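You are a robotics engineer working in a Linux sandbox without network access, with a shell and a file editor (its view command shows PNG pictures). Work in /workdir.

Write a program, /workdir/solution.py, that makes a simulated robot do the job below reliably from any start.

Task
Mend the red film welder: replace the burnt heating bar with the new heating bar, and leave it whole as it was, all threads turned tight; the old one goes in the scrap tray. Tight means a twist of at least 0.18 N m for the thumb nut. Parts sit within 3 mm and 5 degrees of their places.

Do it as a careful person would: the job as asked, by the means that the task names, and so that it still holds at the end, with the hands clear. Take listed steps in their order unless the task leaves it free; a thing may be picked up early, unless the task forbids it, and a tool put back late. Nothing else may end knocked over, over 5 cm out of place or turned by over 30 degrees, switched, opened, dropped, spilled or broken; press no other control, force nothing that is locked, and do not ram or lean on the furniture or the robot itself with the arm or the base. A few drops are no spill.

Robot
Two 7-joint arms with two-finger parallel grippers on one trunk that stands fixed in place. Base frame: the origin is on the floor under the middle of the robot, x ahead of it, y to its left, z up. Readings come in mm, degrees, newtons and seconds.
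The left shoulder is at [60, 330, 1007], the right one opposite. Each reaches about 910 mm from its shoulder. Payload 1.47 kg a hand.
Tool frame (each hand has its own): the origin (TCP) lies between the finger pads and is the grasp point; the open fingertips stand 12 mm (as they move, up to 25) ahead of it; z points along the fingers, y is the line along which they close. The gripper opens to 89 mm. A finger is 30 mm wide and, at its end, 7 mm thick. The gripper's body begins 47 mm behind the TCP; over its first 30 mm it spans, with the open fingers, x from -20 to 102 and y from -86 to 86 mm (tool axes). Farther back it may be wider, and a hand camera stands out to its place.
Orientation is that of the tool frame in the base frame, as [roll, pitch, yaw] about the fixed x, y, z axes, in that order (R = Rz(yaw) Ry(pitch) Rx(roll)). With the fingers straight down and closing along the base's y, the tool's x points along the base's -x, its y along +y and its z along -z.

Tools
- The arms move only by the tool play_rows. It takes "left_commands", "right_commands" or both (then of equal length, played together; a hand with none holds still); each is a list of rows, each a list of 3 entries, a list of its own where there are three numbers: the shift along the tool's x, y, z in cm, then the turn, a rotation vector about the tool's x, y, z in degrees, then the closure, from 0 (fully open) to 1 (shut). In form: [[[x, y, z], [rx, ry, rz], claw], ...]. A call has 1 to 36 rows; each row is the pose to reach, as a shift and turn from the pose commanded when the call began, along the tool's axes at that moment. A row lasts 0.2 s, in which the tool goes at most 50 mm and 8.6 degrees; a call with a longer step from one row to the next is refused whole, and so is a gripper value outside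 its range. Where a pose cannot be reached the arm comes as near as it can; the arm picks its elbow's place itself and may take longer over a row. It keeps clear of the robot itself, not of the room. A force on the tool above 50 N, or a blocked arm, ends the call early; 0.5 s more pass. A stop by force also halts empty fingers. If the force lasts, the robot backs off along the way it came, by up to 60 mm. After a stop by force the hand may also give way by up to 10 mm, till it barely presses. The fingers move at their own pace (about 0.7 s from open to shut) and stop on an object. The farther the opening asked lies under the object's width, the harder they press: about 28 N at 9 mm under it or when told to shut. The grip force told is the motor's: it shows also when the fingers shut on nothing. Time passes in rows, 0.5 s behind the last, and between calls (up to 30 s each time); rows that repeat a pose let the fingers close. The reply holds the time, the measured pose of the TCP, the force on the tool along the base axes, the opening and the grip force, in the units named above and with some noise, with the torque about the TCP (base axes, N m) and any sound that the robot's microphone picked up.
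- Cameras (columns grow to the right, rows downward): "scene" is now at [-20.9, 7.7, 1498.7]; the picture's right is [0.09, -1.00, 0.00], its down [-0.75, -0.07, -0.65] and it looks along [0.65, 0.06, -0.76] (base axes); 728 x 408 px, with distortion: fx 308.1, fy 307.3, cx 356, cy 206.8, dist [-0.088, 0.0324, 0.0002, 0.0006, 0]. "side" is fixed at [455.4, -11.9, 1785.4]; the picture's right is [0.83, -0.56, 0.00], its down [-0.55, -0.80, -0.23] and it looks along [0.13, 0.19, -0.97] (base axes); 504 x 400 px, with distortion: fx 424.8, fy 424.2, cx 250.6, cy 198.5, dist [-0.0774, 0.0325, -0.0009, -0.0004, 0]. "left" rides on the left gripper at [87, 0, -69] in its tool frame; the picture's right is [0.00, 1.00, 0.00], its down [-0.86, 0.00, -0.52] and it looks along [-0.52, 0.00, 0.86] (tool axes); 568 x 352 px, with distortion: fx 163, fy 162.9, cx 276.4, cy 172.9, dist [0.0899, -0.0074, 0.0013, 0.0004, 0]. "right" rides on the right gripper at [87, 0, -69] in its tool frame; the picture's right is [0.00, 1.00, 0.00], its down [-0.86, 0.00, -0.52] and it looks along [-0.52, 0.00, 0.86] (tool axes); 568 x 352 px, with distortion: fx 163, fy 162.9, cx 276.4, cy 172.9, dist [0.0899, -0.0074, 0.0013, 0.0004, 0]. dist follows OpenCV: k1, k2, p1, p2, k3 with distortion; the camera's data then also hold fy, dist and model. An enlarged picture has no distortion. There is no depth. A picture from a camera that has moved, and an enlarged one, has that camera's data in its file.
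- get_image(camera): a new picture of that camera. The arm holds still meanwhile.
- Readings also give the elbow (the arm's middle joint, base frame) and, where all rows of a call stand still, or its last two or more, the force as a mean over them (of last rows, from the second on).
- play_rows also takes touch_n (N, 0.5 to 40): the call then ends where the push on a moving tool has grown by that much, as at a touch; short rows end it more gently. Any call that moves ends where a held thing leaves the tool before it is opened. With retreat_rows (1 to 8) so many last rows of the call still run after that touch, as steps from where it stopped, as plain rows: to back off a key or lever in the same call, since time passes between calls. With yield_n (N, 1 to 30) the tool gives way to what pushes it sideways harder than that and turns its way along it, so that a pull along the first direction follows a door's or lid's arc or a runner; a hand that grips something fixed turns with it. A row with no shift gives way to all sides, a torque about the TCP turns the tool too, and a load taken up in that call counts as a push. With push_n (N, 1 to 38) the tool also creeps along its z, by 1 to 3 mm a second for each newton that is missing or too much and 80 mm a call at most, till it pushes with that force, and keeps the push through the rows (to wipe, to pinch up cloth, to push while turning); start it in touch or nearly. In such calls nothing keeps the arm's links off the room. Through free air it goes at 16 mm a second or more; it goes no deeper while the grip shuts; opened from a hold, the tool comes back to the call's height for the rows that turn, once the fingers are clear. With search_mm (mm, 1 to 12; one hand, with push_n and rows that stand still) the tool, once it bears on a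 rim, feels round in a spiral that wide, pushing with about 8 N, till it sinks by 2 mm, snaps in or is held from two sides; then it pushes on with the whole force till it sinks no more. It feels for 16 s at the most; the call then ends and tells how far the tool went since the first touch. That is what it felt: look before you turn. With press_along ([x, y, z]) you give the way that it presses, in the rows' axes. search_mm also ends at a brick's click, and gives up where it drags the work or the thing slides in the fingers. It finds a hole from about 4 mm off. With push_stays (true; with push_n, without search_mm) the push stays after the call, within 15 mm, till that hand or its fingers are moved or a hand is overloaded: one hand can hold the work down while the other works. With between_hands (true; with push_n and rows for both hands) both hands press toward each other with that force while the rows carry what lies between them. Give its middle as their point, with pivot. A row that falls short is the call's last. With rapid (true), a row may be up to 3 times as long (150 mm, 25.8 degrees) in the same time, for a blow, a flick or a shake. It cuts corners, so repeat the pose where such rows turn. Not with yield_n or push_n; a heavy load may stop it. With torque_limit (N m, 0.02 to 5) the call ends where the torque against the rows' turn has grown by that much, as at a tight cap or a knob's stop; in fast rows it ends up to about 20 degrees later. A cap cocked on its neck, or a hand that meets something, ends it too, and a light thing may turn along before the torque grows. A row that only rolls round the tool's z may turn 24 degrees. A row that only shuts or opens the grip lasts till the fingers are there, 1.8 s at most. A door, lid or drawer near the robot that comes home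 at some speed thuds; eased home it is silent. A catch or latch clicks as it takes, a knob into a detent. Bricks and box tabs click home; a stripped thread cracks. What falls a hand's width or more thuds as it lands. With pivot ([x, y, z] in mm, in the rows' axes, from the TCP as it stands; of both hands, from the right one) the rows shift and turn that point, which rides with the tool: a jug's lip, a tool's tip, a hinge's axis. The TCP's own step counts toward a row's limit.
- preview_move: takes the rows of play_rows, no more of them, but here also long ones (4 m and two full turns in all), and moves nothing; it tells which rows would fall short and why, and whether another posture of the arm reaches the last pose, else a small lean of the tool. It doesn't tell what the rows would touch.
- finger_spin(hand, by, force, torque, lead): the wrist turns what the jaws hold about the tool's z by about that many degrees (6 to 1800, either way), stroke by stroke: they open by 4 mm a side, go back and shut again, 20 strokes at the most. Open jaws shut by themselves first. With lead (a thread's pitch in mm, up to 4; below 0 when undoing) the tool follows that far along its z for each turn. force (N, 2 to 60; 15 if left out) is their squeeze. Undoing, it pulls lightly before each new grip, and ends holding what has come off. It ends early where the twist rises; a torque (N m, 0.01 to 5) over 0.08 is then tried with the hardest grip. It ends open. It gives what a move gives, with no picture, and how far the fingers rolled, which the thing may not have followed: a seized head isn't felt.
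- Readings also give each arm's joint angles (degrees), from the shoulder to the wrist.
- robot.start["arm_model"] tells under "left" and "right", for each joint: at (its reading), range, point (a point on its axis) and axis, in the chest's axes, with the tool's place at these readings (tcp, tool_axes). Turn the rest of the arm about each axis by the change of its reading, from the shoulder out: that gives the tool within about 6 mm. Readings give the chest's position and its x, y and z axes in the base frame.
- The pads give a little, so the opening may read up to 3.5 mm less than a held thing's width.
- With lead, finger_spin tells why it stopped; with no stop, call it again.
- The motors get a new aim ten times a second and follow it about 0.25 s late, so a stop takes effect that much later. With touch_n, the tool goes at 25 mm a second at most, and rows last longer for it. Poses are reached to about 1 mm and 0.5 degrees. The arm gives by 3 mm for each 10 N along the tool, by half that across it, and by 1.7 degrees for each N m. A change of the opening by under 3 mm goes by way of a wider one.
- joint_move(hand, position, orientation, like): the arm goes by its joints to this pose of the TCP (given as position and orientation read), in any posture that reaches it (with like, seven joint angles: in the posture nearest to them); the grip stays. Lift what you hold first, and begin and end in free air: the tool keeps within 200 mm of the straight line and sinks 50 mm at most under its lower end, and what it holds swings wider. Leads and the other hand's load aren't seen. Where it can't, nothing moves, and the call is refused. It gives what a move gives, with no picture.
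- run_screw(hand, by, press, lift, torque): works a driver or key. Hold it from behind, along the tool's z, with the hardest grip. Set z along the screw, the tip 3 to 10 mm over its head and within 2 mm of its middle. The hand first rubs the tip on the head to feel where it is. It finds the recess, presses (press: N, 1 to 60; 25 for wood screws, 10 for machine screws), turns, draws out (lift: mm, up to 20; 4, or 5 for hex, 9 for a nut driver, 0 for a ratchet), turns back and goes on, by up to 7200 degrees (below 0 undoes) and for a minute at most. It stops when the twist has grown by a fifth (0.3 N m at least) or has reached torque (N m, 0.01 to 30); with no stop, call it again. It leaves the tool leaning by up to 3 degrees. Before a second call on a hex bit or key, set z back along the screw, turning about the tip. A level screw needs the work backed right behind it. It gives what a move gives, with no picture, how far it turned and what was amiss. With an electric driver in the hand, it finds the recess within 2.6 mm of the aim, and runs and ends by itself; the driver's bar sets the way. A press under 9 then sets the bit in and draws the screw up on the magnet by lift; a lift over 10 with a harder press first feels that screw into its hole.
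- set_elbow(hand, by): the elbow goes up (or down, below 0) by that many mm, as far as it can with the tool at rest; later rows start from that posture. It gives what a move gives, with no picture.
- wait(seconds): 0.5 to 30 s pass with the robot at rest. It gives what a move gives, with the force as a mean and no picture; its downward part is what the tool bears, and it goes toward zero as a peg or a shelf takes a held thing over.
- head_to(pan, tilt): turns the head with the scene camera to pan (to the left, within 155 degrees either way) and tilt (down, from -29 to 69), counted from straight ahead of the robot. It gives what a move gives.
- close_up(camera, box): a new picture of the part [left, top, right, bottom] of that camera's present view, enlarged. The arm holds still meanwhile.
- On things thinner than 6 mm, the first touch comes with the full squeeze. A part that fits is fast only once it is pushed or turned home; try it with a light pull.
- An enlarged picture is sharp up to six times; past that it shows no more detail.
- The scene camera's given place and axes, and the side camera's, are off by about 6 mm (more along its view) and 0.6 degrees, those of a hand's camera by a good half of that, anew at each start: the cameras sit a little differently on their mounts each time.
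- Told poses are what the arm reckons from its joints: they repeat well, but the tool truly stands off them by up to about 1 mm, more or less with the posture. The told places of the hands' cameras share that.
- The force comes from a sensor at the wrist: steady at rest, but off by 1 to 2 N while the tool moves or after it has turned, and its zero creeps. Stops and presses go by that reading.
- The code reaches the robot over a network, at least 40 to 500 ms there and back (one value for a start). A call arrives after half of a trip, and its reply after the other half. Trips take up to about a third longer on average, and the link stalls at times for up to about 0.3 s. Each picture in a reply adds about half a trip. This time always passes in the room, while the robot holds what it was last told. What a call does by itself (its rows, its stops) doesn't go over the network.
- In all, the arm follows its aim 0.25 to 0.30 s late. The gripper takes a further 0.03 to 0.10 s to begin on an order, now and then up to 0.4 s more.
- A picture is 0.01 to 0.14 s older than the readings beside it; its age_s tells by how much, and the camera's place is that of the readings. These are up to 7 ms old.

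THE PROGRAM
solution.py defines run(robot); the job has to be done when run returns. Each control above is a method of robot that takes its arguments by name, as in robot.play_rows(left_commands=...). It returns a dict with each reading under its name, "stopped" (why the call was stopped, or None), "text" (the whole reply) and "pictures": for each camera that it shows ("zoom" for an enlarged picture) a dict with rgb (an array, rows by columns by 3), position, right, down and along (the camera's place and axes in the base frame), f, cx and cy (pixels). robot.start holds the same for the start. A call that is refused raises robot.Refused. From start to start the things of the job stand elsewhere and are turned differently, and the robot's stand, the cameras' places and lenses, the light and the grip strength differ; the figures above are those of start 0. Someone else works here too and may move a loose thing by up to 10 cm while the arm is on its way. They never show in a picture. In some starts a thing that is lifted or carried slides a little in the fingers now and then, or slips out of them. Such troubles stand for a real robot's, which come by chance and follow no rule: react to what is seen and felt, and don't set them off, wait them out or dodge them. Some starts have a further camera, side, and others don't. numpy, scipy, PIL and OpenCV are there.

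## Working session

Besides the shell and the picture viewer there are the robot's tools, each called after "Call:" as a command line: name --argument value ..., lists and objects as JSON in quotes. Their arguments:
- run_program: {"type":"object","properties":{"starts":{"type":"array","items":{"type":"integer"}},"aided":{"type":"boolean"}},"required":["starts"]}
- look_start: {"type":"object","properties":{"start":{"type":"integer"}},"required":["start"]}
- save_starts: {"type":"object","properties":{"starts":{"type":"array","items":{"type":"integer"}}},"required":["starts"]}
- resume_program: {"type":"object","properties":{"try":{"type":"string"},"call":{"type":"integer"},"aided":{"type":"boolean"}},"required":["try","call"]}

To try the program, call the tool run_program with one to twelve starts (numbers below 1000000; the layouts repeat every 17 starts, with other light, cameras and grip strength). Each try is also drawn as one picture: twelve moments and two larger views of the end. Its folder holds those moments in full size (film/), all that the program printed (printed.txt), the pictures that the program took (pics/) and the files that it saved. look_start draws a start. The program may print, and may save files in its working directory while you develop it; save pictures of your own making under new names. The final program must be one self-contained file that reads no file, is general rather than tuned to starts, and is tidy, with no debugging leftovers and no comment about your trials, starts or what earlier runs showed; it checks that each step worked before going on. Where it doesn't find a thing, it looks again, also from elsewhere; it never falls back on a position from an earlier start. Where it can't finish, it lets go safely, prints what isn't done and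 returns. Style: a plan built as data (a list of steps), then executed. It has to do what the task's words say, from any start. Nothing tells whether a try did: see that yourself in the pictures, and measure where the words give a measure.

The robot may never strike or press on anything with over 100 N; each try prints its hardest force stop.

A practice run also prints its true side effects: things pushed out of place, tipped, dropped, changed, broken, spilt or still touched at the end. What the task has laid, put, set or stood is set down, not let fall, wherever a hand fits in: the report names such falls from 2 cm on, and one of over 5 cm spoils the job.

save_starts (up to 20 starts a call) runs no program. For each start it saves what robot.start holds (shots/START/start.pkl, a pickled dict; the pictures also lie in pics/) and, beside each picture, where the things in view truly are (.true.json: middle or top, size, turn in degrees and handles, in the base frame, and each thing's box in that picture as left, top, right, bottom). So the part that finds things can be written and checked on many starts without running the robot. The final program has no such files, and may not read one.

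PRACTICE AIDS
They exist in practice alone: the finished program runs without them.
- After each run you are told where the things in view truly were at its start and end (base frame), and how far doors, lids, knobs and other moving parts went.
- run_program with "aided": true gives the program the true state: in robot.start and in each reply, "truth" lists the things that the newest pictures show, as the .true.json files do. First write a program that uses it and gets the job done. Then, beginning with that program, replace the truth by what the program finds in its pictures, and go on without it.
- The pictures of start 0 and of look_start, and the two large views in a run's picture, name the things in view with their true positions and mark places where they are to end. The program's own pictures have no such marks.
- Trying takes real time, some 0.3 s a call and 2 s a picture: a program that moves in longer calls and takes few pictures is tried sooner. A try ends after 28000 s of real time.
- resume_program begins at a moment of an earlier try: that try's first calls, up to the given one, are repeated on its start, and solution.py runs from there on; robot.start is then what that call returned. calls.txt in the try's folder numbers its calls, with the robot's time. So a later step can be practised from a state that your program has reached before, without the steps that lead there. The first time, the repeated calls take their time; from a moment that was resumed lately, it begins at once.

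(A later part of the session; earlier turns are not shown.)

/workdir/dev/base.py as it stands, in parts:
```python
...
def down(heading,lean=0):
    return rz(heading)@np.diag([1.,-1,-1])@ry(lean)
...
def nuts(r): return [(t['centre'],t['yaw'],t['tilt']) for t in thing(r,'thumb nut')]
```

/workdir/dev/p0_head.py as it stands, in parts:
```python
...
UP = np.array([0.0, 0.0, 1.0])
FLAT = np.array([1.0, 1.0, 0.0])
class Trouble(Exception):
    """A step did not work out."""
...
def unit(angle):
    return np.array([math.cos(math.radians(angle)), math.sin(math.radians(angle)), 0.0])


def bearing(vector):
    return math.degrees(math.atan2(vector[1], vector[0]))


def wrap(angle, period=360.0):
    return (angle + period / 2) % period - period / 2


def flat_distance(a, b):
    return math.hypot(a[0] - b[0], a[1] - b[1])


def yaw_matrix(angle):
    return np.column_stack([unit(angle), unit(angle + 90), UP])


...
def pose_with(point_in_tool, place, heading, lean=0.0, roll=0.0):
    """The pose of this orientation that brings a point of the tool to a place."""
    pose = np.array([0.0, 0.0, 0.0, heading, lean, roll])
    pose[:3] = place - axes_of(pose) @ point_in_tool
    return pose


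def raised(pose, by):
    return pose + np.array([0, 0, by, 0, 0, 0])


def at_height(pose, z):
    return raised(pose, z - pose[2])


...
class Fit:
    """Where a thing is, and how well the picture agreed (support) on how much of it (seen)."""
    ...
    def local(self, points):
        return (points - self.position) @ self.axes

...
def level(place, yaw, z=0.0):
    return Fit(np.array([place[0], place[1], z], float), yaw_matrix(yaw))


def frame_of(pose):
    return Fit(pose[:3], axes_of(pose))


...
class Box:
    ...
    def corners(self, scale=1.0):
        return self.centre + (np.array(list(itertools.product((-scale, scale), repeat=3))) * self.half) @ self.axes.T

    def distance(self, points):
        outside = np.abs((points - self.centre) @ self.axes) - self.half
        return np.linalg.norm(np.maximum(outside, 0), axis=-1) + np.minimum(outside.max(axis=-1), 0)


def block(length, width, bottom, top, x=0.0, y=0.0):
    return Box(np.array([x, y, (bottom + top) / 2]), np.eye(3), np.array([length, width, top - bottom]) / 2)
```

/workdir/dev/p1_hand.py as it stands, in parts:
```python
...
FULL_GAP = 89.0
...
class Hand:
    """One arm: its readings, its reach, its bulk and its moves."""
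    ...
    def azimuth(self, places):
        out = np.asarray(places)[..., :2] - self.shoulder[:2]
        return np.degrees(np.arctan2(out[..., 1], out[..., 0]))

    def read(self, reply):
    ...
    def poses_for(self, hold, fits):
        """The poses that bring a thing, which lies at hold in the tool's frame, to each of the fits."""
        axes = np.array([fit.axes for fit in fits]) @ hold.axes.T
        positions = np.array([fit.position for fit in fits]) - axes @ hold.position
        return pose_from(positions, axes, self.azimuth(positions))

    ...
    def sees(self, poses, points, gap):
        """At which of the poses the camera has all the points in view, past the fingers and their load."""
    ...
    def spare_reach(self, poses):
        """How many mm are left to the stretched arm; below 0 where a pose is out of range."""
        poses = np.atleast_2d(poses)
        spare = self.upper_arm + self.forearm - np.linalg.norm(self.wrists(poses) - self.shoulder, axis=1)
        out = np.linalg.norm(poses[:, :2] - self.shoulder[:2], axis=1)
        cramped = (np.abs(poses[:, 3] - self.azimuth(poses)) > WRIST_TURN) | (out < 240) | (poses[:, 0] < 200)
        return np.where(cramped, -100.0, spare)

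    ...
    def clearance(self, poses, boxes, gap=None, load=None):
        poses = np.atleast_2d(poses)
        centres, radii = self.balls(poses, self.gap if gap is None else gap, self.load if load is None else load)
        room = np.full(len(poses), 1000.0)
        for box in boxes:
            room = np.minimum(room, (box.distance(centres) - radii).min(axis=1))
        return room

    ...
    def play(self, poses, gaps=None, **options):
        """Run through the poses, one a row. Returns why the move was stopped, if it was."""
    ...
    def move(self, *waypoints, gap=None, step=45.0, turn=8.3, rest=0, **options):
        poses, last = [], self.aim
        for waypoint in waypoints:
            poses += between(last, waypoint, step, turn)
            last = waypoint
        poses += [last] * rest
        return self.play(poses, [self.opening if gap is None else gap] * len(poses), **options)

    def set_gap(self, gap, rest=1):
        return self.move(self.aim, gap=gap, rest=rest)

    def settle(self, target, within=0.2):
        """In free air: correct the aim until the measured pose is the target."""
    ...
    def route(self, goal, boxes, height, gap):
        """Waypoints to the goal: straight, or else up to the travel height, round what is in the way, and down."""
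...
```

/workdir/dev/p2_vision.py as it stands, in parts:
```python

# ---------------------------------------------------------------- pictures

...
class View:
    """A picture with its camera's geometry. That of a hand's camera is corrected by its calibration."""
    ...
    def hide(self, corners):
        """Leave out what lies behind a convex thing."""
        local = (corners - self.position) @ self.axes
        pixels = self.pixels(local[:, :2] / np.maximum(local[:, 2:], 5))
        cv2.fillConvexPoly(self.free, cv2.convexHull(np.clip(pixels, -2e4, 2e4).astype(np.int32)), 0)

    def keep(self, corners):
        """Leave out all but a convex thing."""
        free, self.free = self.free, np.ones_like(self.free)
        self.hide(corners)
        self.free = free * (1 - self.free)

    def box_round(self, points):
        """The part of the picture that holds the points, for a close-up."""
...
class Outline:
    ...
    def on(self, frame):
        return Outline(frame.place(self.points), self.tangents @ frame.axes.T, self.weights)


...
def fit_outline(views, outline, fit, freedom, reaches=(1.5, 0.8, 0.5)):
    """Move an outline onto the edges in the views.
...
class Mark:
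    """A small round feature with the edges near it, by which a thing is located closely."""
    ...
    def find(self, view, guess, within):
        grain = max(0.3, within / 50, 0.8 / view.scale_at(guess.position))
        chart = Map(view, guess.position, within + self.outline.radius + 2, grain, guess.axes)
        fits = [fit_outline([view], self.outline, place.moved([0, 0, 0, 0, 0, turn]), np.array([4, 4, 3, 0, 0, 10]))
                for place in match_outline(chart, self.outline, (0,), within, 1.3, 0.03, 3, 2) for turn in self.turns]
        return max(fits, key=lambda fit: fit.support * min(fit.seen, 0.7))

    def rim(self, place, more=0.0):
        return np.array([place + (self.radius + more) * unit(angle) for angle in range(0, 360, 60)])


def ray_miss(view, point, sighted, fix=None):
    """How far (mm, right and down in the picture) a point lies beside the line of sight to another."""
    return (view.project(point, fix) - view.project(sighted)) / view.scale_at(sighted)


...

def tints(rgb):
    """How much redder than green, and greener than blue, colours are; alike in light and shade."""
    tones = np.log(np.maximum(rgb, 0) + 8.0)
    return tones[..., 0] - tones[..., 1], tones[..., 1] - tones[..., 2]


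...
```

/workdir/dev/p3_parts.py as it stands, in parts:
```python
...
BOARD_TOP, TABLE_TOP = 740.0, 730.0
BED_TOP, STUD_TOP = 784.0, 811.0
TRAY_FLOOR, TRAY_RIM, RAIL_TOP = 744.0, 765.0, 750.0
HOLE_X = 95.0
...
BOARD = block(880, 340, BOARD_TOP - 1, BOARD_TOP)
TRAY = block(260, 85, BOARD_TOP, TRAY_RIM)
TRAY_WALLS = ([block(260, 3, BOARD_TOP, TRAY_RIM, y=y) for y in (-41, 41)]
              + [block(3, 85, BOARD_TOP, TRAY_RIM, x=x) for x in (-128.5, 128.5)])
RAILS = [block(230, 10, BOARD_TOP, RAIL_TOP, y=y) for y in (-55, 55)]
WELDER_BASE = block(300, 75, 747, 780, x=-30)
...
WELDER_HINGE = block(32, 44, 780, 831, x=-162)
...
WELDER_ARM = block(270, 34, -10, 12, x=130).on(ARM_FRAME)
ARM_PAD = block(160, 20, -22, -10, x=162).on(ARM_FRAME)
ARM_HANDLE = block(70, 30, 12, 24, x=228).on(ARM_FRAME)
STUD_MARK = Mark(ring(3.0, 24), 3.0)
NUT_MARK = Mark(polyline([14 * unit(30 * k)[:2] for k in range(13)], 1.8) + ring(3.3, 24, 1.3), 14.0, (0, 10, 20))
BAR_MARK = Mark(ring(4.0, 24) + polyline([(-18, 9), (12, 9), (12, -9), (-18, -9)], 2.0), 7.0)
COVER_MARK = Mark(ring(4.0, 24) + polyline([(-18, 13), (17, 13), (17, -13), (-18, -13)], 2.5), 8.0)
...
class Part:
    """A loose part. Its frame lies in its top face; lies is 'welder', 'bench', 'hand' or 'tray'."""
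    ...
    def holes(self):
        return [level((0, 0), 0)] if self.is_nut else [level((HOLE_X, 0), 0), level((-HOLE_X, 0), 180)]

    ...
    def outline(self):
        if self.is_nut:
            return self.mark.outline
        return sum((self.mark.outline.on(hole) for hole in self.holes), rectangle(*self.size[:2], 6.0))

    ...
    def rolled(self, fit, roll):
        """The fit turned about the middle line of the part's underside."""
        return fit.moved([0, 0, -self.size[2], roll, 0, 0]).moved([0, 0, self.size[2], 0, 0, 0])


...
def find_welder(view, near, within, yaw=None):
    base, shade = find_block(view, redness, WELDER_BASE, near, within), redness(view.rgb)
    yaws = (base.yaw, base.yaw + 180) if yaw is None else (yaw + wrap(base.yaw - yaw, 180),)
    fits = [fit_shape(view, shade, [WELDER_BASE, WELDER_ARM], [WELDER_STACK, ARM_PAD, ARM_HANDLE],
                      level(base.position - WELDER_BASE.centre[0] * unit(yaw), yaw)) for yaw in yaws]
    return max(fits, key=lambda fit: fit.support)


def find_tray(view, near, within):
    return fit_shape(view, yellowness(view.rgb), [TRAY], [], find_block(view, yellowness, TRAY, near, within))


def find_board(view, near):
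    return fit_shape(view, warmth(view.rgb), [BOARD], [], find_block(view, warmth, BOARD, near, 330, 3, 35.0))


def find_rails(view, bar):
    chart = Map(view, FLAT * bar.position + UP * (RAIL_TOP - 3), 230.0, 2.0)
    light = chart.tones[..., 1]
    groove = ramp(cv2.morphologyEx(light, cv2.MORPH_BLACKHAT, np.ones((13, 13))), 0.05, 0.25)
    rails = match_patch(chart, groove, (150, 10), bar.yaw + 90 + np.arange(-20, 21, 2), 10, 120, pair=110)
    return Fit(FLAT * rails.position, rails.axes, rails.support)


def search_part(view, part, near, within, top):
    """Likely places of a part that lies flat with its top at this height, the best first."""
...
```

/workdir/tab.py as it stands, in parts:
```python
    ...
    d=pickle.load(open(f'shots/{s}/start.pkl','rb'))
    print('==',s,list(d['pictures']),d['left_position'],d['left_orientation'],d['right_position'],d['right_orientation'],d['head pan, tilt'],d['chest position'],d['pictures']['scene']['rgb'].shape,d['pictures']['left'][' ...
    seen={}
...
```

```bash
cd /workdir && cat > dev/p4_bench.py <<'E'


# ---------------------------------------------------------------- the bench, and where the hands can work on it

HOVER = 40.0
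TRAVEL_HEIGHT = 866.0
NUT_GAP = 37.0


class Bench:
    """What is known of the things on the bench."""

    def __init__(self):
        self.board = self.welder = self.tray = self.rails = None
        self.inner_nut = Part('thumb nut at the hinge', (28, 28, 14), NUT_MARK, (1, 0, -1), np.array([-HOLE_X, 0, 814]))
        self.outer_nut = Part('outer thumb nut', (28, 28, 14), NUT_MARK, (1, 0, -1), np.array([HOLE_X, 0, 814]))
        self.cover = Part('bar cover', (224, 26, 8), COVER_MARK, (-1, 0, 1), np.array([0, 0, 800]))
        self.old_bar = Part('burnt heating bar', (214, 18, 8), BAR_MARK, (-1, 0, 0), np.array([0, 0, 792]))
        self.new_bar = Part('new heating bar', (214, 18, 8), BAR_MARK, (0, 0, 1), np.array([0, 0, 792]), 'bench')
        self.nuts = [self.inner_nut, self.outer_nut]
        self.parts = self.nuts + [self.cover, self.old_bar, self.new_bar]

    def seat(self, part):
        return Fit(self.welder.place(part.seat), self.welder.axes)

    def set_welder(self, welder):
        for part in self.parts:
            if part.lies == 'welder':
                part.fit = (part.fit.within(self.welder) if part.fit else Fit(part.seat, np.eye(3))).on(welder)
        self.welder = welder

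    def stud_mark(self, nut):
        """What shows on top of a nut's stud, and where in the welder's frame."""
        if nut.lies == 'welder':
            return NUT_MARK, FLAT * nut.seat + UP * nut.fit.position[2]
        return STUD_MARK, FLAT * nut.seat + UP * STUD_TOP

    def welder_boxes(self):
        return [box.on(self.welder) for box in (WELDER_BASE, WELDER_HINGE, WELDER_ARM, ARM_PAD, ARM_HANDLE)]

    def boxes(self, without=None, stack=True):
        """What the hands must not run into."""
        boxes = self.welder_boxes() + [box.on(self.tray) for box in TRAY_WALLS]
        boxes += [block(4000, 4000, 0, BOARD_TOP)] + [block(224, 28, 780, 814).on(self.welder)] * stack
        boxes += [box.on(self.rails) for box in RAILS if self.rails]
        return boxes + [part.box.on(part.fit) for part in self.parts if part is not without and part.lies == 'bench']

    def strain(self, hand, part, hold, fits, gap):
        """The poses with the part at each fit, and a cost for each: endless where it can't be used."""
        poses = hand.poses_for(hold, fits)
        above = raised(poses, HOVER)
        reach = np.minimum(hand.spare_reach(poses), hand.spare_reach(above))
        room, usable = np.zeros(len(poses)), reach > 4
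        if usable.any():
            floor = max(fit.position[2] for fit in fits) - part.size[2] + 2
            boxes = [box for box in self.boxes(part, stack=floor < BED_TOP) if box.top > floor]
            room[usable] = np.minimum(*(hand.clearance(at[usable], boxes, gap, part.balls(hold)) for at in (poses, above)))
        cost = np.maximum(0, 20 - reach) + 2 * np.maximum(0, 25 - room) + 0.03 * np.abs(poses[:, 3] - hand.azimuth(poses))
        return poses, np.where(room > 4, cost, np.inf)

    def choose(self, hand, part, hold, options):
        """The cheapest of some options (fit, cost), as (cost, pose, fit)."""
        fits, costs = zip(*options)
        poses, strains = self.strain(hand, part, hold, fits, part.size[1] + 12)
        best = np.argmin(strains + costs)
        return strains[best] + costs[best], poses[best], fits[best]

    def pick_options(self, part):
        if part.is_nut:
            return [(part.fit.moved([0, 0, 0, 0, 0, turn]), 0.0) for turn in range(0, 360, 30)]
        on_rails = part.lies == 'bench' and part.bottom > BOARD_TOP + 6
        return [(part.rolled(part.fit, roll), 2.5 * abs(roll)) for roll in ((0, -6, 6, -12, 12, -18, 18) if on_rails else (0,))]

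    def seat_options(self, part):
        """A part goes back with its ends as they lie; turned end for end only where it must."""
        seat = self.seat(part)
        return [(seat, 0.0), (seat.moved([0, 0, 0, 0, 0, 180]), 150.0)]

    def tray_options(self, part):
        return [(part.rolled(level(self.tray.place([x, y, 0]), self.tray.yaw + turn, TRAY_FLOOR + part.size[2]), roll),
                 0.5 * abs(x) + 0.5 * abs(y) + 1.5 * abs(roll))
                for turn in (0, 180) for x in (0, -7, 7) for y in (0, -10, 10) for roll in (0, -8, 8, -16, 16)]

    def board_options(self, part, hands, others=(), count=150):
        """Free places on the board within reach of the hands; those that other hands don't need come first."""
        length, width, height = part.size
        grid = self.board.place([(x, y, 0) for x in range(-420, 421, 15) for y in range(-150, 151, 15)])
        grid = grid[np.all([np.linalg.norm((grid - hand.shoulder)[:, :2], axis=1) < 715 for hand in hands], axis=0)]
        if not len(grid):
            raise Trouble('no place on the board is within reach')
        yaws = [0.0] if part.is_nut else self.welder.yaw + wrap(self.board.yaw - self.welder.yaw, 180) + np.arange(-90, 90, 15)
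        boxes = [box for box in self.boxes(part) + [TRAY.on(self.tray)] if box.top > BOARD_TOP + 1]
        crowd = sum(0.2 * np.maximum(0, 760 - np.linalg.norm((grid - hand.shoulder)[:, :2], axis=1)) for hand in others)
        options = []
        for yaw in yaws:
            balls = part.balls(level((0, 0), yaw, BOARD_TOP + height))
            spots = grid[:, None] + balls[:, :3]
            inside = (BOARD.half[:2] - np.abs(self.board.local(spots)[..., :2])).min(axis=-1)
            room = (np.min([inside + 5] + [box.distance(spots) for box in boxes], axis=0) - balls[:, 3]).min(axis=1)
            cost = (0.08 * np.linalg.norm((grid - self.welder.position)[:, :2], axis=1) + 2 * np.maximum(0, 45 - room) + crowd
                    + (0 if part.is_nut else 0.2 * abs(wrap(yaw - self.welder.yaw))))
            options += [(cost[k], grid[k], yaw) for k in np.flatnonzero(room > 14)]
        if not options:
            raise Trouble(f'there is no free place on the board for the {part.name}')
        options.sort(key=lambda option: option[0])
        turns = range(0, 360, 30) if part.is_nut else (0, 180)
        return [(level(place, yaw + turn, BOARD_TOP + height), cost + (0 if part.is_nut else 0.3 * turn))
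                for cost, place, yaw in options[:count] for turn in turns]

    def plan_carry(self, part, hands, sources, targets, leans=(0, -10, 10, -20, 20)):
        """The cheapest (cost, hand, hold) that takes a part from one of the sources to one of the targets."""
        grips = itertools.product((15,), (0,), leans) if part.is_nut else itertools.product((0, 180), (0, -20, 20, -40, 40), leans)
        starts = []
        for (turn, along, lean), hand in itertools.product(grips, hands):
            hold = part.hold(turn, along, lean)
            cost = 0.5 * abs(along) + 1.5 * abs(lean) + 15 * (not hand.calibrated)
            starts.append((cost + self.choose(hand, part, hold, sources)[0], hand, hold))
        best, least = (np.inf, None, None), min(cost for _, cost in targets)
        for cost, hand, hold in sorted(starts, key=lambda start: start[0]):
            if cost + least >= best[0]:
                break
            best = min(best, (cost + self.choose(hand, part, hold, targets)[0], hand, hold), key=lambda plan: plan[0])
        return best

    def plan_strokes(self, nut, hands):
        """Which hand turns a nut, with what lean, and between which headings: (hand, lean, low, high)."""
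        plans = []
        for hand, lean in itertools.product(hands, (0, 8, 14, 20, 26, 32, 38)):
            place = self.seat(nut).position
            headings = hand.azimuth(place) + np.arange(-135, 136, 5)
            fits = [level(place, heading - 15, place[2]) for heading in headings]
            poses, strains = self.strain(hand, nut, nut.hold(15, 0, lean), fits, NUT_GAP)
            runs, count = ndimage.label(np.isfinite(strains) & (hand.spare_reach(raised(poses, 6)) > 12))
            for run in (headings[runs == k + 1] for k in range(count)):
                if np.ptp(run) >= 90:
                    cost = 7000 / (np.ptp(run) - 30) + 40 * (lean > 0) + 2 * lean + 45 * (not hand.calibrated)
                    plans.append((cost, (hand, lean, run[0], run[-1])))
        if not plans:
            raise Trouble(f'no hand can turn the {nut.name}')
        return min(plans, key=lambda plan: plan[0])[1]

    def viewpoint(self, hand, points, wish, gap, room=12.0):
        """The pose nearest to the wished one from which the hand's camera sees the points."""
        shifts = (0, -20, 20, -40, 40, -70, 70, -110, 110, -160, 160)
        changes = np.array(list(itertools.product(shifts, shifts, (0, 25, 60, 110), (0, -20, 20, -45, 45), (0, 15))), float)
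        costs = np.linalg.norm(changes * [1, 1, 1.3, 1.2, 2.5], axis=1)
        poses = wish + np.column_stack([changes[:, :3] @ yaw_matrix(wish[3]).T, changes[:, 3:], np.zeros(len(changes))])
        boxes = self.boxes()
        for batch in np.array_split(poses[np.argsort(costs, kind='stable')], 12):
            batch = batch[(hand.spare_reach(batch) > 5) & hand.sees(batch, points, gap)]
            if len(batch):
                batch = batch[hand.clearance(batch, boxes, gap) > room]
            if len(batch):
                return batch[0]
        raise Trouble(f'the {hand.name} hand cannot get a view')
E
cat > dev/p5_job.py <<'E'


# ---------------------------------------------------------------- the work

SURE = 0.6
PITCH = 1.0
THREAD_TURN = 2200.0
SNUG_TWIST, TIGHT_TWISTS = 0.16, (0.34, 0.26)
CALIBRATION_LOOKS = [(-110, (0, 0, 55)), (-60, (85, 50, 75)), (0, (0, 0, 55)), (0, (60, -70, 120)),
                     (60, (90, -30, 65)), (110, (0, 0, 55))]


def found(fit):
    return fit.support > SURE and fit.seen > 0.7


class Job:
    """The steps of the repair and the skills they are made of."""

    def __init__(self, robot):
        self.robot, self.bench = robot, Bench()
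        self.hands = [Hand(robot, 'left'), Hand(robot, 'right')]
        self.scene_welder = None

    # Moving.

    def check_hold(self, hand):
        part = hand.held
        if part and hand.gap < part.size[1] - 6:
            part.fit, part.lies, hand.held = hand.hold.on(hand.frame), 'lost', None
            raise Trouble(f'the {part.name} slipped out of the fingers')

    def shift(self, hand, *waypoints, **options):
        """A move that nothing should stop."""
        stopped = hand.move(*waypoints, **options)
        self.check_hold(hand)
        if stopped:
            raise Trouble(f'the {hand.name} hand was stopped: {stopped}')

    def feel(self, hand, pose, step, force=3.0):
        """A move that ends at a touch. Tells whether there was one."""
        stopped = hand.move(pose, step=step, touch_n=force)
        self.check_hold(hand)
        return bool(stopped)

    def go(self, hand, pose, gap=None):
        """Through free air to a pose, with the other hand out of the way."""
        for other in self.hands:
            if other is not hand and flat_distance(other.aim, other.rest) > 30:
                self.travel(other, other.rest, None)
        self.travel(hand, pose, gap)

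    def travel(self, hand, pose, gap):
        gap = hand.opening if gap is None or hand.held else gap
        way = hand.route(pose, self.bench.boxes(), TRAVEL_HEIGHT, max(gap, hand.gap))
        pace = {} if hand.held else dict(step=65.0, turn=16.0, rapid=True)
        self.shift(hand, *way, gap=gap, rest=1, **pace)

    def go_to_see(self, hand, points, wish, gap=None):
        gap = hand.gap if gap is None or hand.held else gap
        self.go(hand, self.bench.viewpoint(hand, points, wish, gap, 10 if hand.calibrated else 18), gap)

    # Finding things from afar.

    def draw_back(self):
        """Bring both hands in toward the robot, clear of the bench and of the head camera's view."""
        for hand in self.hands:
            near = at_height(hand.aim, max(hand.aim[2], hand.rest[2]))
            near[0] = min(near[0], hand.rest[0])
            self.shift(hand, near, hand.rest, gap=FULL_GAP, step=65.0, turn=16.0, rapid=True)

    def scene_close_up(self, whole, points):
        return View(self.robot.close_up(camera='scene', box=whole.box_round(points))['pictures']['zoom'])

    def scene_view(self):
        """The head camera's picture with the welder in it; the head is turned until that is so."""
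        pan, tilt = self.hands[0].reply['head pan, tilt']
        for aside in (0, 30, -30, 60, -60, 100, -100):
            if aside:
                self.robot.head_to(pan=float(np.clip(pan + aside, -150, 150)), tilt=tilt)
            whole = View(self.robot.get_image(camera='scene')['pictures']['scene'])
            ahead = whole.position + unit(bearing(whole.axes[:, 2])) * 700
            welder = find_welder(whole, ahead, 650)
            if welder.support > 0.45 and welder.seen > 0.9:
                return whole, welder
        raise Trouble('the welder is nowhere to be seen')

    def survey(self):
        bench = self.bench
        self.draw_back()
        whole, welder = self.scene_view()
        view = self.scene_close_up(whole, block(1000, 460, BOARD_TOP, 900).on(find_board(whole, welder.position)).corners())
        welder, board = find_welder(view, welder.position, 60, welder.yaw), find_board(view, welder.position)
        tray = find_tray(view, board.position, 450)
        if min(welder.support, board.support, tray.support) < 0.45:
            raise Trouble('welder, board and tray are not all to be seen')
        bench.set_welder(welder)
        bench.board, bench.tray, self.scene_welder = board, tray, welder
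        bar = self.search_scene(whole, bench.new_bar, RAIL_TOP)
        bench.new_bar.fit = level(bar.position, welder.yaw + wrap(bar.yaw - welder.yaw, 180), bar.position[2])
        rails = find_rails(view, bar)
        bench.rails = rails if rails.support > 0.15 else None

    def leave_out_known(self, view, part):
        bench = self.bench
        known = [other.box.on(other.fit) for other in bench.parts if other is not part and other.lies != 'lost' and other.fit]
        for box in bench.welder_boxes() + known:
            view.hide(box.corners())
        return view

    def search_scene(self, whole, part, floor):
        """Look for a part all over the board with the head camera."""
        bench, top = self.bench, floor + part.size[2]
        view = self.leave_out_known(self.scene_close_up(whole, BOARD.on(bench.board).corners()), part)
        view.keep(BOARD.on(bench.board).corners(0.98) + UP * (top - BOARD_TOP))
        view.hide(TRAY.on(bench.tray).corners(1.05))
        fits = []
        for rough in search_part(view, part, bench.board.position, 440, top)[:2]:
            close = self.scene_close_up(whole, block(380, 380, floor, top).on(level(rough.position, 0)).corners())
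            fits += search_part(self.leave_out_known(close, part), part, rough.position, 70, top)[:1]
        if not any(fit.support > 0.5 for fit in fits):
            raise Trouble(f'the {part.name} is nowhere to be seen')
        return max(fits, key=lambda fit: fit.support)

    # Finding things closely, with a hand's camera.

    def sight(self, hand, mark, guess, within, past_load=False):
        view = hand.look(mark.rim(guess.position, within + mark.outline.radius - mark.radius + 3))
        if past_load and hand.held:
            view.hide(hand.held.box.on(hand.hold.on(hand.frame)).corners())
        return view, mark.find(view, guess, within)

    def look_from_above(self, hand, place, height=190.0):
        wish = pose_with([55, 0, height], place, hand.azimuth(place))
        self.go(hand, self.bench.viewpoint(hand, np.array([place]), wish, hand.gap, 35), None if hand.held else FULL_GAP)
        return hand.look()

    def refind_welder(self, hand):
        bench = self.bench
        for along in (40, 120, -20):
            view = self.look_from_above(hand, bench.welder.place([along, 0, BED_TOP]), 170)
            welder = find_welder(view, bench.welder.position, 150, bench.welder.yaw)
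            if welder.support > 0.5:
                return bench.set_welder(welder)
        raise Trouble('the welder is not where it was')

    def locate_welder(self, hand, nuts, wish, gap=None):
        """Find the welder by the tops of these nuts' studs, from about the wished pose."""
        bench = self.bench
        for within in (5, 14, 14):
            marks = [bench.stud_mark(nut) for nut in nuts]
            self.go_to_see(hand, np.vstack([mark.rim(bench.welder.place(at), 5) for mark, at in marks]), wish, gap)
            sights = [self.sight(hand, mark, Fit(bench.welder.place(at), bench.welder.axes), within, True) for mark, at in marks]
            if all(found(fit) for _, fit in sights):
                welder, miss = fit_sightings([(at, view, fit.position) for (_, at), (view, fit) in zip(marks, sights)],
                                             bench.welder, np.array([20, 20, 0, 0, 0, 5 if len(nuts) > 1 else 0]))
                if miss < 0.8:
                    bench.set_welder(welder)
                    for nut, (_, fit) in zip(nuts, sights):
                        if nut.lies == 'welder':
                            nut.fit = Fit(nut.fit.position, fit.axes)
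                    return
            if within > 5:
                before = bench.welder
                self.refind_welder(hand)
                wish = np.append(bench.welder.place(before.local(wish[:3])), wish[3:])
        raise Trouble('the studs cannot be made out')

    def measure(self, hand, part, guess, within, freedom):
        """A part's place from close-ups of its holes, or None."""
        sights = [self.sight(hand, part.mark, hole.on(guess), within) for hole in part.holes]
        if not all(found(fit) for _, fit in sights):
            return None
        start = Fit(guess.position, sights[0][1].axes) if part.is_nut else guess
        fit, _ = fit_sightings([(hole.position, view, seen.position) for hole, (view, seen) in zip(part.holes, sights)], start, freedom)
        fit = fit_outline([view for view, _ in sights], part.outline, fit, np.minimum(freedom, 2), (0.8, 0.5))
        return fit if fit.support > SURE else None

    def measure_held(self, hand):
        """See where the part now lies in the fingers."""
        part = hand.held
        freedom = np.array([5, 5, 1, 0, 0, 10] if part.is_nut else [8, 0.5, 1, 0, 3, 0.5])
        for within in (6, 25):
            fit = self.measure(hand, part, hand.hold.on(hand.frame), within, freedom)
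            if fit:
                hand.hold = fit.within(hand.frame)
                return True
        return False

    def hole_rims(self, part, fit, more=3.0):
        return np.vstack([part.mark.rim(hole.on(fit).position, more) for hole in part.holes])

    def locate_part(self, hand, part, wish, gap):
        """Find a loose part from about the wished pose. Tells whether it lies where it was thought to."""
        self.go_to_see(hand, self.hole_rims(part, part.fit), wish, gap)
        fit = self.measure(hand, part, part.fit, 12, np.array([15, 15, 0.3, 0, 0, 10]))
        if fit:
            part.fit = fit
        else:
            self.refind_part(hand, part)
        return bool(fit)

    def refind_part(self, hand, part):
        """Look for a part round its last place."""
        top = part.fit.position[2] if part.lies == 'bench' else BOARD_TOP + part.size[2]
        view = self.leave_out_known(self.look_from_above(hand, FLAT * part.fit.position + UP * top), part)
        fits = search_part(view, part, part.fit.position, 150, top)
        if not fits or fits[0].support < 0.5:
            raise Trouble(f'the {part.name} is not to be seen')
        part.fit = level(fits[0].position, part.fit.yaw + wrap(fits[0].yaw - part.fit.yaw, 180), top)
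        part.lies = 'bench'

    def calibrate(self, hand, part):
        """Learn how a hand's camera sits, by looking from all round at the welder's studs or at a part's holes."""
        bench = self.bench
        if part.lies == 'welder':
            self.refind_welder(hand)
            marks, frame = [bench.stud_mark(nut) for nut in bench.nuts], bench.welder
            marks = [(mark, Fit(at, np.eye(3))) for mark, at in marks]
        else:
            self.refind_part(hand, part)
            marks, frame = [(part.mark, hole) for hole in part.holes], part.fit
        main, at = min(marks, key=lambda pair: flat_distance(pair[1].on(frame).position, hand.shoulder))
        looks = sorted(CALIBRATION_LOOKS, key=lambda look: look[0] * hand.side)
        sightings, misses = [], []
        for turn, spot in looks:
            place = at.on(frame).position
            self.go_to_see(hand, main.rim(place, 8), pose_with(spot, place, hand.azimuth(place) + turn), 70.0)
            for mark, hole in marks:
                if hand.sees(hand.pose[None], mark.rim(hole.on(frame).position, 3), hand.gap)[0]:
                    view, fit = self.sight(hand, mark, hole.on(frame), 8 if len(sightings) > 4 else 20)
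                    sightings += [(hole.position, view, fit.position)] * found(fit)
            if sightings:
                hand.camera_fix, frame, misses = solve_camera(sightings, frame)
        good = sum(miss < 0.5 for miss in misses)
        if good < 5 or good < len(misses) - 2:
            hand.camera_fix = np.zeros(6)
            raise Trouble(f'the pictures of the {hand.name} camera do not agree')
        hand.calibrated = True
        if part.lies == 'welder':
            self.correct_survey(level(frame.position, frame.yaw))
        else:
            part.fit = level(frame.position, frame.yaw, part.fit.position[2])

    def correct_survey(self, welder):
        """The head camera is off by about the same for all that it saw."""
        bench, seen = self.bench, self.scene_welder
        bench.set_welder(welder)
        if seen and flat_distance(welder.position, seen.position) < 40:
            for fit in filter(None, (bench.board, bench.tray, bench.rails, bench.new_bar.fit)):
                fit.position = fit.position + FLAT * (welder.position - seen.position)
        self.scene_welder = None

    # Taking and setting down.

    def take(self, hand, part, pose, gap):
        """Go down round a part and shut the fingers on it."""
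        self.go(hand, raised(pose, HOVER), gap)
        if self.feel(hand, raised(pose, 1.5), 5, 6.0):
            self.shift(hand, raised(pose, HOVER))
            raise Trouble(f'the fingers met something beside the {part.name}')
        hand.settle(pose)
        hand.set_gap(0)
        if abs(hand.gap - part.size[1] + 1) > 3.5:
            hand.set_gap(gap)
            self.shift(hand, raised(pose, HOVER))
            raise Trouble(f'the fingers did not get the {part.name}')

    def pick(self, hand, part, hold):
        """Lift a part. Tells False where it had moved, so that the grasp has to be planned anew."""
        bench, gap = self.bench, part.size[1] + 16
        if not hand.calibrated:
            self.calibrate(hand, part)
            return False
        wish = raised(bench.choose(hand, part, hold, bench.pick_options(part))[1], HOVER)
        if part.lies == 'welder':
            self.locate_welder(hand, bench.nuts, wish, 60.0)
        elif not self.locate_part(hand, part, wish, 60.0):
            return False
        cost, pose, _ = bench.choose(hand, part, hold, bench.pick_options(part))
        if not np.isfinite(cost):
            return False
        self.take(hand, part, pose, gap)
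        self.lift(hand, part, hold)
        return True

    def lift(self, hand, part, hold):
        hand.held, hand.hold, part.lies = part, hold, 'hand'
        top = raised(hand.aim, HOVER)
        self.shift(hand, raised(top, -8), step=4)
        self.shift(hand, top)

    def lower(self, hand, pose):
        """Lower a held part to about the pose, until it bears. Tells how far above the pose that was."""
        if not self.feel(hand, raised(pose, 4), 5, 5.0) and not self.feel(hand, raised(pose, -3), 0.8):
            self.feel(hand, raised(pose, -14), 1.2)
        return hand.pose[2] - pose[2]

    def release(self, hand, lies):
        part = hand.held
        part.fit, part.lies, hand.held = hand.hold.on(hand.frame), lies, None
        hand.set_gap(part.size[1] + 12)
        self.shift(hand, raised(hand.aim, HOVER), step=15)

    def set_down(self, hand, options, lies):
        """Set the held part down at the best of the places that options() gives."""
        bench, part, tried = self.bench, hand.held, []
        for _ in range(4):
            free = [option for option in options() if all(flat_distance(option[0].position, spot) > 30 for spot in tried)]
            cost, pose, target = bench.choose(hand, part, hand.hold, free) if free else (np.inf, None, None)
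            if not np.isfinite(cost):
                break
            self.go(hand, raised(pose, HOVER))
            if self.measure_held(hand):
                pose = hand.poses_for(hand.hold, [target])[0]
                self.shift(hand, raised(pose, HOVER - 10))
            if self.lower(hand, pose) < 4:
                self.release(hand, lies)
                part.fit = level(part.fit.position, part.fit.yaw, target.position[2])
                return
            tried.append(target.position)
            self.shift(hand, raised(pose, HOVER))
        raise Trouble(f'there is nowhere to set the {part.name} down')

    def holder(self, part):
        return next((hand for hand in self.hands if hand.held is part), None)

    def other(self, hand):
        return self.hands[hand is self.hands[0]]

    def fetch(self, part, targets, hands=None, **limits):
        """Get a part into a hand that can take it to one of the places that targets() gives.

        Where no hand reaches both, one hand first sets it down within reach of the other.
        """
        bench = self.bench
        for _ in range(8):
            if self.holder(part):
                return self.holder(part)
            if part.lies == 'lost':
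                self.refind_part(min(self.hands, key=lambda hand: flat_distance(hand.shoulder, part.fit.position)), part)
            _, hand, hold = bench.plan_carry(part, hands or self.hands, bench.pick_options(part), targets(), **limits)
            if hand:
                self.pick(hand, part, hold)
            else:
                self.pass_over(part, targets(), hands or self.hands, limits)
        raise Trouble(f'the {part.name} could not be picked up')

    def pass_over(self, part, targets, hands, limits):
        bench = self.bench
        spots = bench.board_options(part, self.hands, count=40)
        for spot, _ in sorted(spots, key=lambda option: option[1])[:12]:
            if bench.plan_carry(part, hands, [(spot, 0.0)], targets, **limits)[0] < 150:
                _, hand, hold = bench.plan_carry(part, self.hands, bench.pick_options(part), [(spot, 0.0)])
                if hand:
                    if self.pick(hand, part, hold):
                        self.set_down(hand, lambda: [(spot, 0.0)], 'bench')
                    return
        raise Trouble(f'the {part.name} cannot be brought within reach')

    # The nuts.

    def nut_pose(self, nut, hold, heading, rise=0.0):
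        seat = self.bench.seat(nut).position
        fit = level(seat, heading - bearing(hold.axes[0] * [1, 1, 0] * [1, -1, 0]), seat[2] + rise)
        return fit

    def turning_pose(self, nut, axis, lean, heading, top):
        """The pose at which a point of the tool lies on a nut's stud at this height."""
        return pose_with(axis, FLAT * self.bench.seat(nut).position + UP * top, heading, lean)

    def stroke(self, hand, nut, axis, lean, by, pace, press=0.0, **options):
        """Turn the held nut about its stud, following the thread. Returns the angle turned and what stopped it."""
        first, top = hand.aim[3], frame_of(hand.aim).place(axis)[2]
        pace, turns = min(pace, 8.3) if lean else pace, [0.0]
        while turns[-1] < abs(by):
            left = abs(by) - turns[-1]
            turns.append(turns[-1] + min(pace, 5.0 * len(turns), left, max(5.0, 0.6 * left)))
        stopped = hand.play([self.turning_pose(nut, axis, lean, first + turn, top - press + turn * PITCH / 360)
                             for turn in np.sign(by) * np.array(turns[1:])], **options)
        turned = hand.aim[3] - first
        nut.fit = level(nut.fit.position, nut.fit.yaw + turned,
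                        np.clip(nut.fit.position[2] + turned * PITCH / 360, nut.seat[2], nut.seat[2] + 6))
        if stopped and 'torque' not in stopped:
            hand.set_gap(NUT_GAP)
            raise Trouble(f'turning the {nut.name} was stopped: {stopped}')
        return abs(turned), stopped

    def regrip(self, hand, nut, axis, lean, heading):
        """Open, swing back round the nut to a heading, and shut again."""
        headings = np.linspace(hand.aim[3], heading, 2 + int(abs(heading - hand.aim[3]) / (8.3 if lean else 23.5)))[1:]
        poses = [self.turning_pose(nut, axis, lean, at, nut.fit.position[2]) for at in headings]
        stopped = hand.play([hand.aim] + poses + [poses[-1]] * 2, [NUT_GAP] * (len(poses) + 2) + [0.0])
        if stopped or abs(hand.gap - nut.size[1] + 1) > 3.5:
            hand.set_gap(NUT_GAP)
            raise Trouble(f'the fingers lost the {nut.name}')

    @staticmethod
    def on_flats(nut, heading, way):
        """The first heading from this one on, going this way, at which the fingers meet the nut's flats."""
        return heading + way * ((way * (nut.fit.yaw + 15 - heading)) % 30)

    def holds_fast(self, hand):
        """Pull lightly: a nut on its thread holds the hand back."""
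        start, height = hand.aim.copy(), hand.pose[2]
        self.shift(hand, raised(start, 1.6), step=0.8, rest=2)
        fast = hand.pose[2] - height < 0.9
        if fast:
            self.shift(hand, start)
        return fast

    def grip_on_stud(self, nut, way):
        """Take hold of a nut that sits on its stud, at the start of a stroke that goes this way."""
        bench = self.bench
        hand, lean, low, high = bench.plan_strokes(nut, self.hands)
        if not hand.calibrated:
            self.calibrate(hand, nut)
            hand, lean, low, high = bench.plan_strokes(nut, [hand])
        axis = nut.hold(15, 0, lean).position
        start = low if way > 0 else high
        wish = self.turning_pose(nut, axis, lean, start + 15 * way, nut.fit.position[2] + HOVER)
        self.locate_welder(hand, [nut], wish, 60.0)
        self.take(hand, nut, self.turning_pose(nut, axis, lean, self.on_flats(nut, start, way), nut.fit.position[2]), 42.0)
        return hand, axis, lean, low, high

    def unscrew(self, nut):
        hand, axis, lean, low, high = self.grip_on_stud(nut, 1)
        first, total = hand.aim[3], (nut.fit.position[2] - nut.seat[2]) * 360 / PITCH
        while total < 2.5 * THREAD_TURN:
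            total += self.stroke(hand, nut, axis, lean, 30 * ((high - first) // 30), 23.5)[0]
            if total > THREAD_TURN and not self.holds_fast(hand):
                return self.lift(hand, nut, nut.hold(15, 0, lean))
            self.regrip(hand, nut, axis, lean, first)
        hand.set_gap(NUT_GAP)
        raise Trouble(f'the {nut.name} does not come off')

    def slip_on_stud(self, hand, nut, lean, heading):
        """Lower the held nut over its stud, to where the thread begins."""
        bench, resting = self.bench, STUD_TOP + nut.size[2]
        for attempt in range(10):
            if attempt % 5 == 0:
                self.locate_welder(hand, [nut], self.turning_pose(nut, hand.hold.position, lean, heading, resting + 16))
                if not self.measure_held(hand):
                    raise Trouble(f'the {nut.name} cannot be made out in the fingers')
            above = self.turning_pose(nut, hand.hold.position, lean, heading, resting + 2.5)
            above[:3] += unit(heading + 90 * attempt) * 0.8 * bool(attempt % 5)
            if attempt % 5 == 0:
                self.go(hand, raised(above, 14))
            self.shift(hand, above, step=6, rest=1)
            hand.settle(above)
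            self.feel(hand, raised(above, -10), 0.7)
            if hand.pose[2] < above[2] - 5.5:
                axis = hand.frame.local(FLAT * bench.seat(nut).position + UP * hand.hold.on(hand.frame).position[2])
                nut.fit, nut.lies, hand.held = hand.hold.on(hand.frame), 'welder', None
                nut.fit = level(bench.seat(nut).position, nut.fit.yaw, nut.seat[2] + 6)
                hand.aim = hand.pose.copy()
                return hand.hold.position
            self.shift(hand, raised(above, 14 * (attempt % 5 == 4)), step=6)
        raise Trouble(f'the {nut.name} does not go over its stud')

    def tighten(self, hand, nut, axis, lean, low, high):
        """Turn a nut slowly against its seat. Tells whether it stood up to the twist."""
        for twist in TIGHT_TWISTS:
            hand.set_gap(NUT_GAP + 6)
            _, fit = self.sight(hand, NUT_MARK, nut.fit, 3)
            if fit.support > SURE:
                nut.fit = level(nut.fit.position, fit.yaw, nut.fit.position[2])
            self.regrip(hand, nut, axis, lean, self.on_flats(nut, np.clip(hand.aim[3], low + 80, high), -1))
            if self.stroke(hand, nut, axis, lean, -45, 3.0, torque_limit=twist)[1]:
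                return True
        return False

    def run_down(self, hand, nut, axis, lean, low, high):
        total = 0.0
        while total < 1.8 * THREAD_TURN:
            turned, stopped = self.stroke(hand, nut, axis, lean, -30 * ((hand.aim[3] - low) // 30), 12.0,
                                          0.7 * (total < 900), torque_limit=SNUG_TWIST)
            total += turned
            axis = nut.hold(15, 0, lean).position
            if stopped and self.tighten(hand, nut, axis, lean, low, high):
                return total
            self.regrip(hand, nut, axis, lean, self.on_flats(nut, high, -1))
        hand.set_gap(NUT_GAP)
        raise Trouble(f'the {nut.name} does not get tight')

    # The steps.

    def take_off_nut(self, nut):
        if nut.lies == 'welder':
            self.unscrew(nut)
        self.lay_aside(nut)

    def lay_aside(self, part):
        bench = self.bench
        if part.lies == 'bench':
            return
        hand = self.holder(part)
        if not hand:
            hand = self.fetch(part, lambda: [option for hand in self.hands for option in bench.board_options(part, [hand], count=30)])
        self.set_down(hand, lambda: bench.board_options(part, [hand], [self.other(hand)]), 'bench')

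    def scrap(self, part):
        bench = self.bench
        hand = self.fetch(part, lambda: bench.tray_options(part))
        for _ in range(3):
            view = self.look_from_above(hand, bench.tray.place([0, 0, TRAY_RIM]), 130)
            view.hide(part.box.on(hand.hold.on(hand.frame)).corners())
            tray = find_tray(view, bench.tray.position, 140)
            moved = flat_distance(tray.position, bench.tray.position)
            if tray.support > 0.6:
                bench.tray = tray
                if moved < 20:
                    return self.set_down(hand, lambda: bench.tray_options(part), 'tray')
        raise Trouble('the scrap tray is not to be seen')

    def fit_on_studs(self, part):
        bench = self.bench
        hand = self.fetch(part, lambda: bench.seat_options(part))
        clear = STUD_TOP + part.size[2] - part.seat[2]

        def seated():
            cost, pose, _ = bench.choose(hand, part, hand.hold, bench.seat_options(part))
            if not np.isfinite(cost):
                self.lay_aside(part)
                raise Trouble(f'the {part.name} has to be taken hold of anew')
            return pose

        for _ in range(3):
            self.locate_welder(hand, bench.nuts, raised(seated(), clear + 18))
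            if not self.measure_held(hand):
                raise Trouble(f'the {part.name} cannot be made out in the fingers')
            pose = seated()
            self.go(hand, raised(pose, clear + 16))
            self.shift(hand, raised(pose, clear + 2.5), step=6, rest=1)
            hand.settle(raised(pose, clear + 2.5))
            before = hand.hold
            if not self.feel(hand, raised(pose, clear - 7), 0.8) and self.measure_held(hand) and hand.hold.within(before).tilt < 1.5:
                if self.lower(hand, pose) < 2.5:
                    self.release(hand, 'welder')
                    part.fit = Fit(bench.seat(part).position, part.fit.axes)
                    return
            self.shift(hand, raised(pose, clear + 18), step=5)
        raise Trouble(f'the {part.name} does not go over the studs')

    def screw_on(self, nut):
        bench = self.bench
        if nut.lies == 'welder':
            hand, axis, lean, low, high = self.grip_on_stud(nut, -1)
        else:
            hand, lean, low, high = bench.plan_strokes(nut, [self.holder(nut)] if self.holder(nut) else self.hands)
            self.fetch(nut, lambda: [(level(bench.seat(nut).position, high - 20, nut.seat[2]), 0.0)], [hand], leans=(lean,))
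            axis = self.slip_on_stud(hand, nut, lean, high - 5)
        self.run_down(hand, nut, axis, lean, low, high)
        hand.set_gap(NUT_GAP + 6)
        self.shift(hand, raised(hand.aim, HOVER), step=15)

    def clear_hands(self):
        for hand in self.hands:
            if flat_distance(hand.aim, hand.rest) > 30:
                self.travel(hand, hand.rest, None)

    def recover(self):
        """After a trouble: bring an empty hand up out of the work."""
        for hand in self.hands:
            if hand.aim[2] < TRAVEL_HEIGHT:
                if not hand.held and hand.opening < 20:
                    hand.set_gap(NUT_GAP)
                hand.move(at_height(hand.aim, TRAVEL_HEIGHT), step=10)


def run(robot):
    job = Job(robot)
    bench = job.bench
    plan = [
        ('look over the bench', job.survey, ()),
        ('take off the outer thumb nut', job.take_off_nut, (bench.outer_nut,)),
        ('take off the thumb nut at the hinge', job.take_off_nut, (bench.inner_nut,)),
        ('lay the bar cover aside', job.lay_aside, (bench.cover,)),
        ('put the burnt heating bar in the scrap tray', job.scrap, (bench.old_bar,)),
        ('fit the new heating bar', job.fit_on_studs, (bench.new_bar,)),
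        ('fit the bar cover', job.fit_on_studs, (bench.cover,)),
        ('screw on the thumb nut at the hinge', job.screw_on, (bench.inner_nut,)),
        ('screw on the outer thumb nut', job.screw_on, (bench.outer_nut,)),
        ('take the hands clear', job.clear_hands, ()),
    ]
    for number, (name, step, parts) in enumerate(plan):
        for _ in range(4):
            try:
                step(*parts)
                break
            except Trouble as trouble:
                print(f'{name}: {trouble}')
                job.recover()
        else:
            print('Not done: ' + '; '.join(name for name, _, _ in plan[number:]))
            return
    print('The welder is mended.')
E
python3 - <<'E'
s=open('/workdir/dev/p2_vision.py').read()
s=s.replace('''def tints(rgb):''','''def solve_camera(sightings, guess):
    """A camera's correction and a level frame that agree with the sightings, and how far each then misses."""
    scale = np.array([3, 3, 3, 0.4, 0.4, 0.4, 30, 30, 0.7, 10])

    def misses(x):
        frame = level(guess.position + x[6:9], guess.yaw + x[9], guess.position[2] + x[8])
        return np.array([ray_miss(view, frame.place(point), place, x[:6]) for point, view, place in sightings])

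    x = optimize.least_squares(lambda x: np.append(misses(x * scale) / 0.15, x), np.zeros(10)).x
    x = optimize.least_squares(lambda x: np.append(np.arcsinh(misses(x * scale) / 0.15), x), x).x * scale
    return x[:6], level(guess.position + x[6:9], guess.yaw + x[9], guess.position[2]), np.linalg.norm(misses(x), axis=1)


def tints(rgb):''')
open('/workdir/dev/p2_vision.py','w').write(s)
s=open('/workdir/dev/p5_job.py').read()
a=s.index('    def nut_pose');b=s.index('    def turning_pose')
s=s[:a]+s[b:]
s=s.replace("                axis = hand.frame.local(FLAT * bench.seat(nut).position + UP * hand.hold.on(hand.frame).position[2])\n","")
open('/workdir/dev/p5_job.py','w').write(s)
E
cat > dev/p9_debug.py <<'E'


# ================================================================ development aids
import pickle, time, traceback, sys
LOG, TEXT, CLOCK = [], [], [0.0]
np.set_printoptions(precision=2, suppress=True, linewidth=200)
def say(*a):
    TEXT.append('%7.1f ' % CLOCK[0] + ' '.join(str(x) for x in a))
def brief(x):
    if isinstance(x, Fit): return 'Fit(%s y%.1f t%.1f s%.2f/%.2f)' % (x.position, x.yaw, x.tilt, x.support, x.seen)
    if isinstance(x, (Part, Hand)): return x.name
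    if isinstance(x, (tuple, list)): return '[' + ', '.join(brief(y) for y in x[:5]) + ']'
    if isinstance(x, (float, np.floating)): return '%.2f' % x
    if isinstance(x, np.ndarray) and x.size > 8: return '...'
    if isinstance(x, (View, Mark, Outline, Box)) or callable(x): return '.'
    return str(x)
def packed(v):
    p = {k: x for k, x in v.picture.items() if k != 'rgb'}
    return dict(p=p, png=cv2.imencode('.png', v.rgb)[1], free=cv2.imencode('.png', v.free)[1], position=v.position, axes=v.axes, hand=getattr(v, 'dbg', None))
def plain(x):
    if isinstance(x, Fit): return ('fit', x.position, x.axes, x.support, x.seen)
    if isinstance(x, View): return packed(x)
    if isinstance(x, Mark): return [k for k, v in globals().items() if v is x][0]
    if isinstance(x, (Part, Hand)): return x.name
    if isinstance(x, (list, tuple)): return [plain(y) for y in x]
    return None if callable(x) or isinstance(x, (Job, Bench)) else x
DEPTH = [0]
def traced(f, name, keep=False, enter=False):
    def g(*a, **k):
        args = [x for x in a if not isinstance(x, (Job, Bench))]
        if enter: say('  ' * DEPTH[0] + '>', name, brief(args))
        DEPTH[0] += 1; t0 = time.process_time()
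        try:
            r = f(*a, **k)
        except Trouble as e:
            say('  ' * (DEPTH[0] - 1) + '!', name, e); raise
        finally:
            DEPTH[0] -= 1
        dt = time.process_time() - t0
        if keep: LOG.append((name, CLOCK[0], plain(args), plain(r)))
        if not enter or r is not None: say('  ' * DEPTH[0] + ('#%d' % (len(LOG) - 1) if keep else '<'), name, '' if enter else brief(args), '->', brief(r), 'cpu %.1f' % dt if dt > 1 else '')
        return r
    return g
_look = Hand.look
def look(self, *a):
    v = _look(self, *a); v.dbg = (self.name, self.pose.copy(), self.gap, self.camera_fix.copy(), plain(self.held), plain(self.hold)); return v
Hand.look = look
Mark.find = traced(Mark.find, 'find', True)
for n in ('find_welder', 'find_tray', 'find_board', 'find_rails', 'search_part'):
    globals()[n] = traced(globals()[n], n, True)
_solve = solve_camera
def solve_camera(s, g):
    r = _solve(s, g); say('      camera', r[0], brief(r[1]), r[2]); return r
_sightings = fit_sightings
def fit_sightings(*a):
    r = _sightings(*a); say('      sightings', brief(r)); return r
for n in ('plan_strokes', 'plan_carry'):
    setattr(Bench, n, traced(getattr(Bench, n), n))
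for n, f in list(vars(Job).items()):
    if callable(f) and not isinstance(f, staticmethod) and n not in ('__init__', 'check_hold', 'shift', 'travel', 'go', 'holder', 'other', 'turning_pose', 'hole_rims', 'sight', 'leave_out_known', 'scene_close_up', 'go_to_see', 'feel', 'regrip', 'stroke'):
        setattr(Job, n, traced(f, n, enter=True))
class Spy:
    def __init__(self, robot): self.r = robot; self.start = robot.start; self.Refused = robot.Refused; self.n = 0; self.truth = {}
    def __getattr__(self, name):
        def call(**k):
            r = getattr(self.r, name)(**k); self.n += 1
            CLOCK[0] = r.get('t', CLOCK[0])
            if name == 'play_rows':
                h = 'left' if 'left_commands' in k else 'right'; o = r[h + '_orientation']
                extra = r['text'].split('head pan')[1].split('\n', 1)[1:] if 'head pan' in r['text'] else ''
                extra = ' '.join(x for x in (extra[0].split('\n') if extra else []) if x.strip() and 'truth' not in x and not x.startswith('stopped'))[:200]
                say('  ' * DEPTH[0] + 'c%d %s n%d' % (self.n, h[0], len(k[h + '_commands'])), {a: b for a, b in k.items() if 'commands' not in a and a != 'rapid'} or '', r[h + '_position'], o, 'g%.1f/%.0f' % (r[h + '_finger_gap'], r[h + '_grip_force']),
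                    'F', r.get(h + '_mean force', r[h + '_contact_force']), 'T', r[h + '_ft_torque'], 'STOP ' + r['stopped'][:70] if r['stopped'] else '', extra)
            for t in r.get('truth', []):
                if 'centre' in t:
                    key = t['name'] + (str(round(t['centre'][1] / 90)) if 'nut' in t['name'] else ''); now = (t['centre'], t.get('yaw'), t.get('tilt'), t.get('now'))
                    if self.truth.get(key) != now: self.truth[key] = now; say('          truth', t['name'], *now[:3])
            return r
        return call
_run = run
def run(robot):
    try:
        _run(Spy(robot))
    except Exception:
        print(traceback.format_exc()[-900:]); say(traceback.format_exc())
    print('t=%.0f' % CLOCK[0])
    open('trace.txt', 'w').write('\n'.join(TEXT)); pickle.dump(LOG, open('log.pkl', 'wb'))
E
cat > build.sh <<'E'
#!/bin/sh
cd /workdir && cat dev/p0_head.py dev/p1_hand.py dev/p2_vision.py dev/p3_parts.py dev/p4_bench.py dev/p5_job.py "$@" > solution.py && python3 -m py_compile solution.py && wc -l solution.py
E
chmod +x build.sh; ./build.sh dev/p9_debug.py; python3 -m pyflakes solution.py 2>&1 | head
```

```text
1701 solution.py
python3.13: No module named pyflakes
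```

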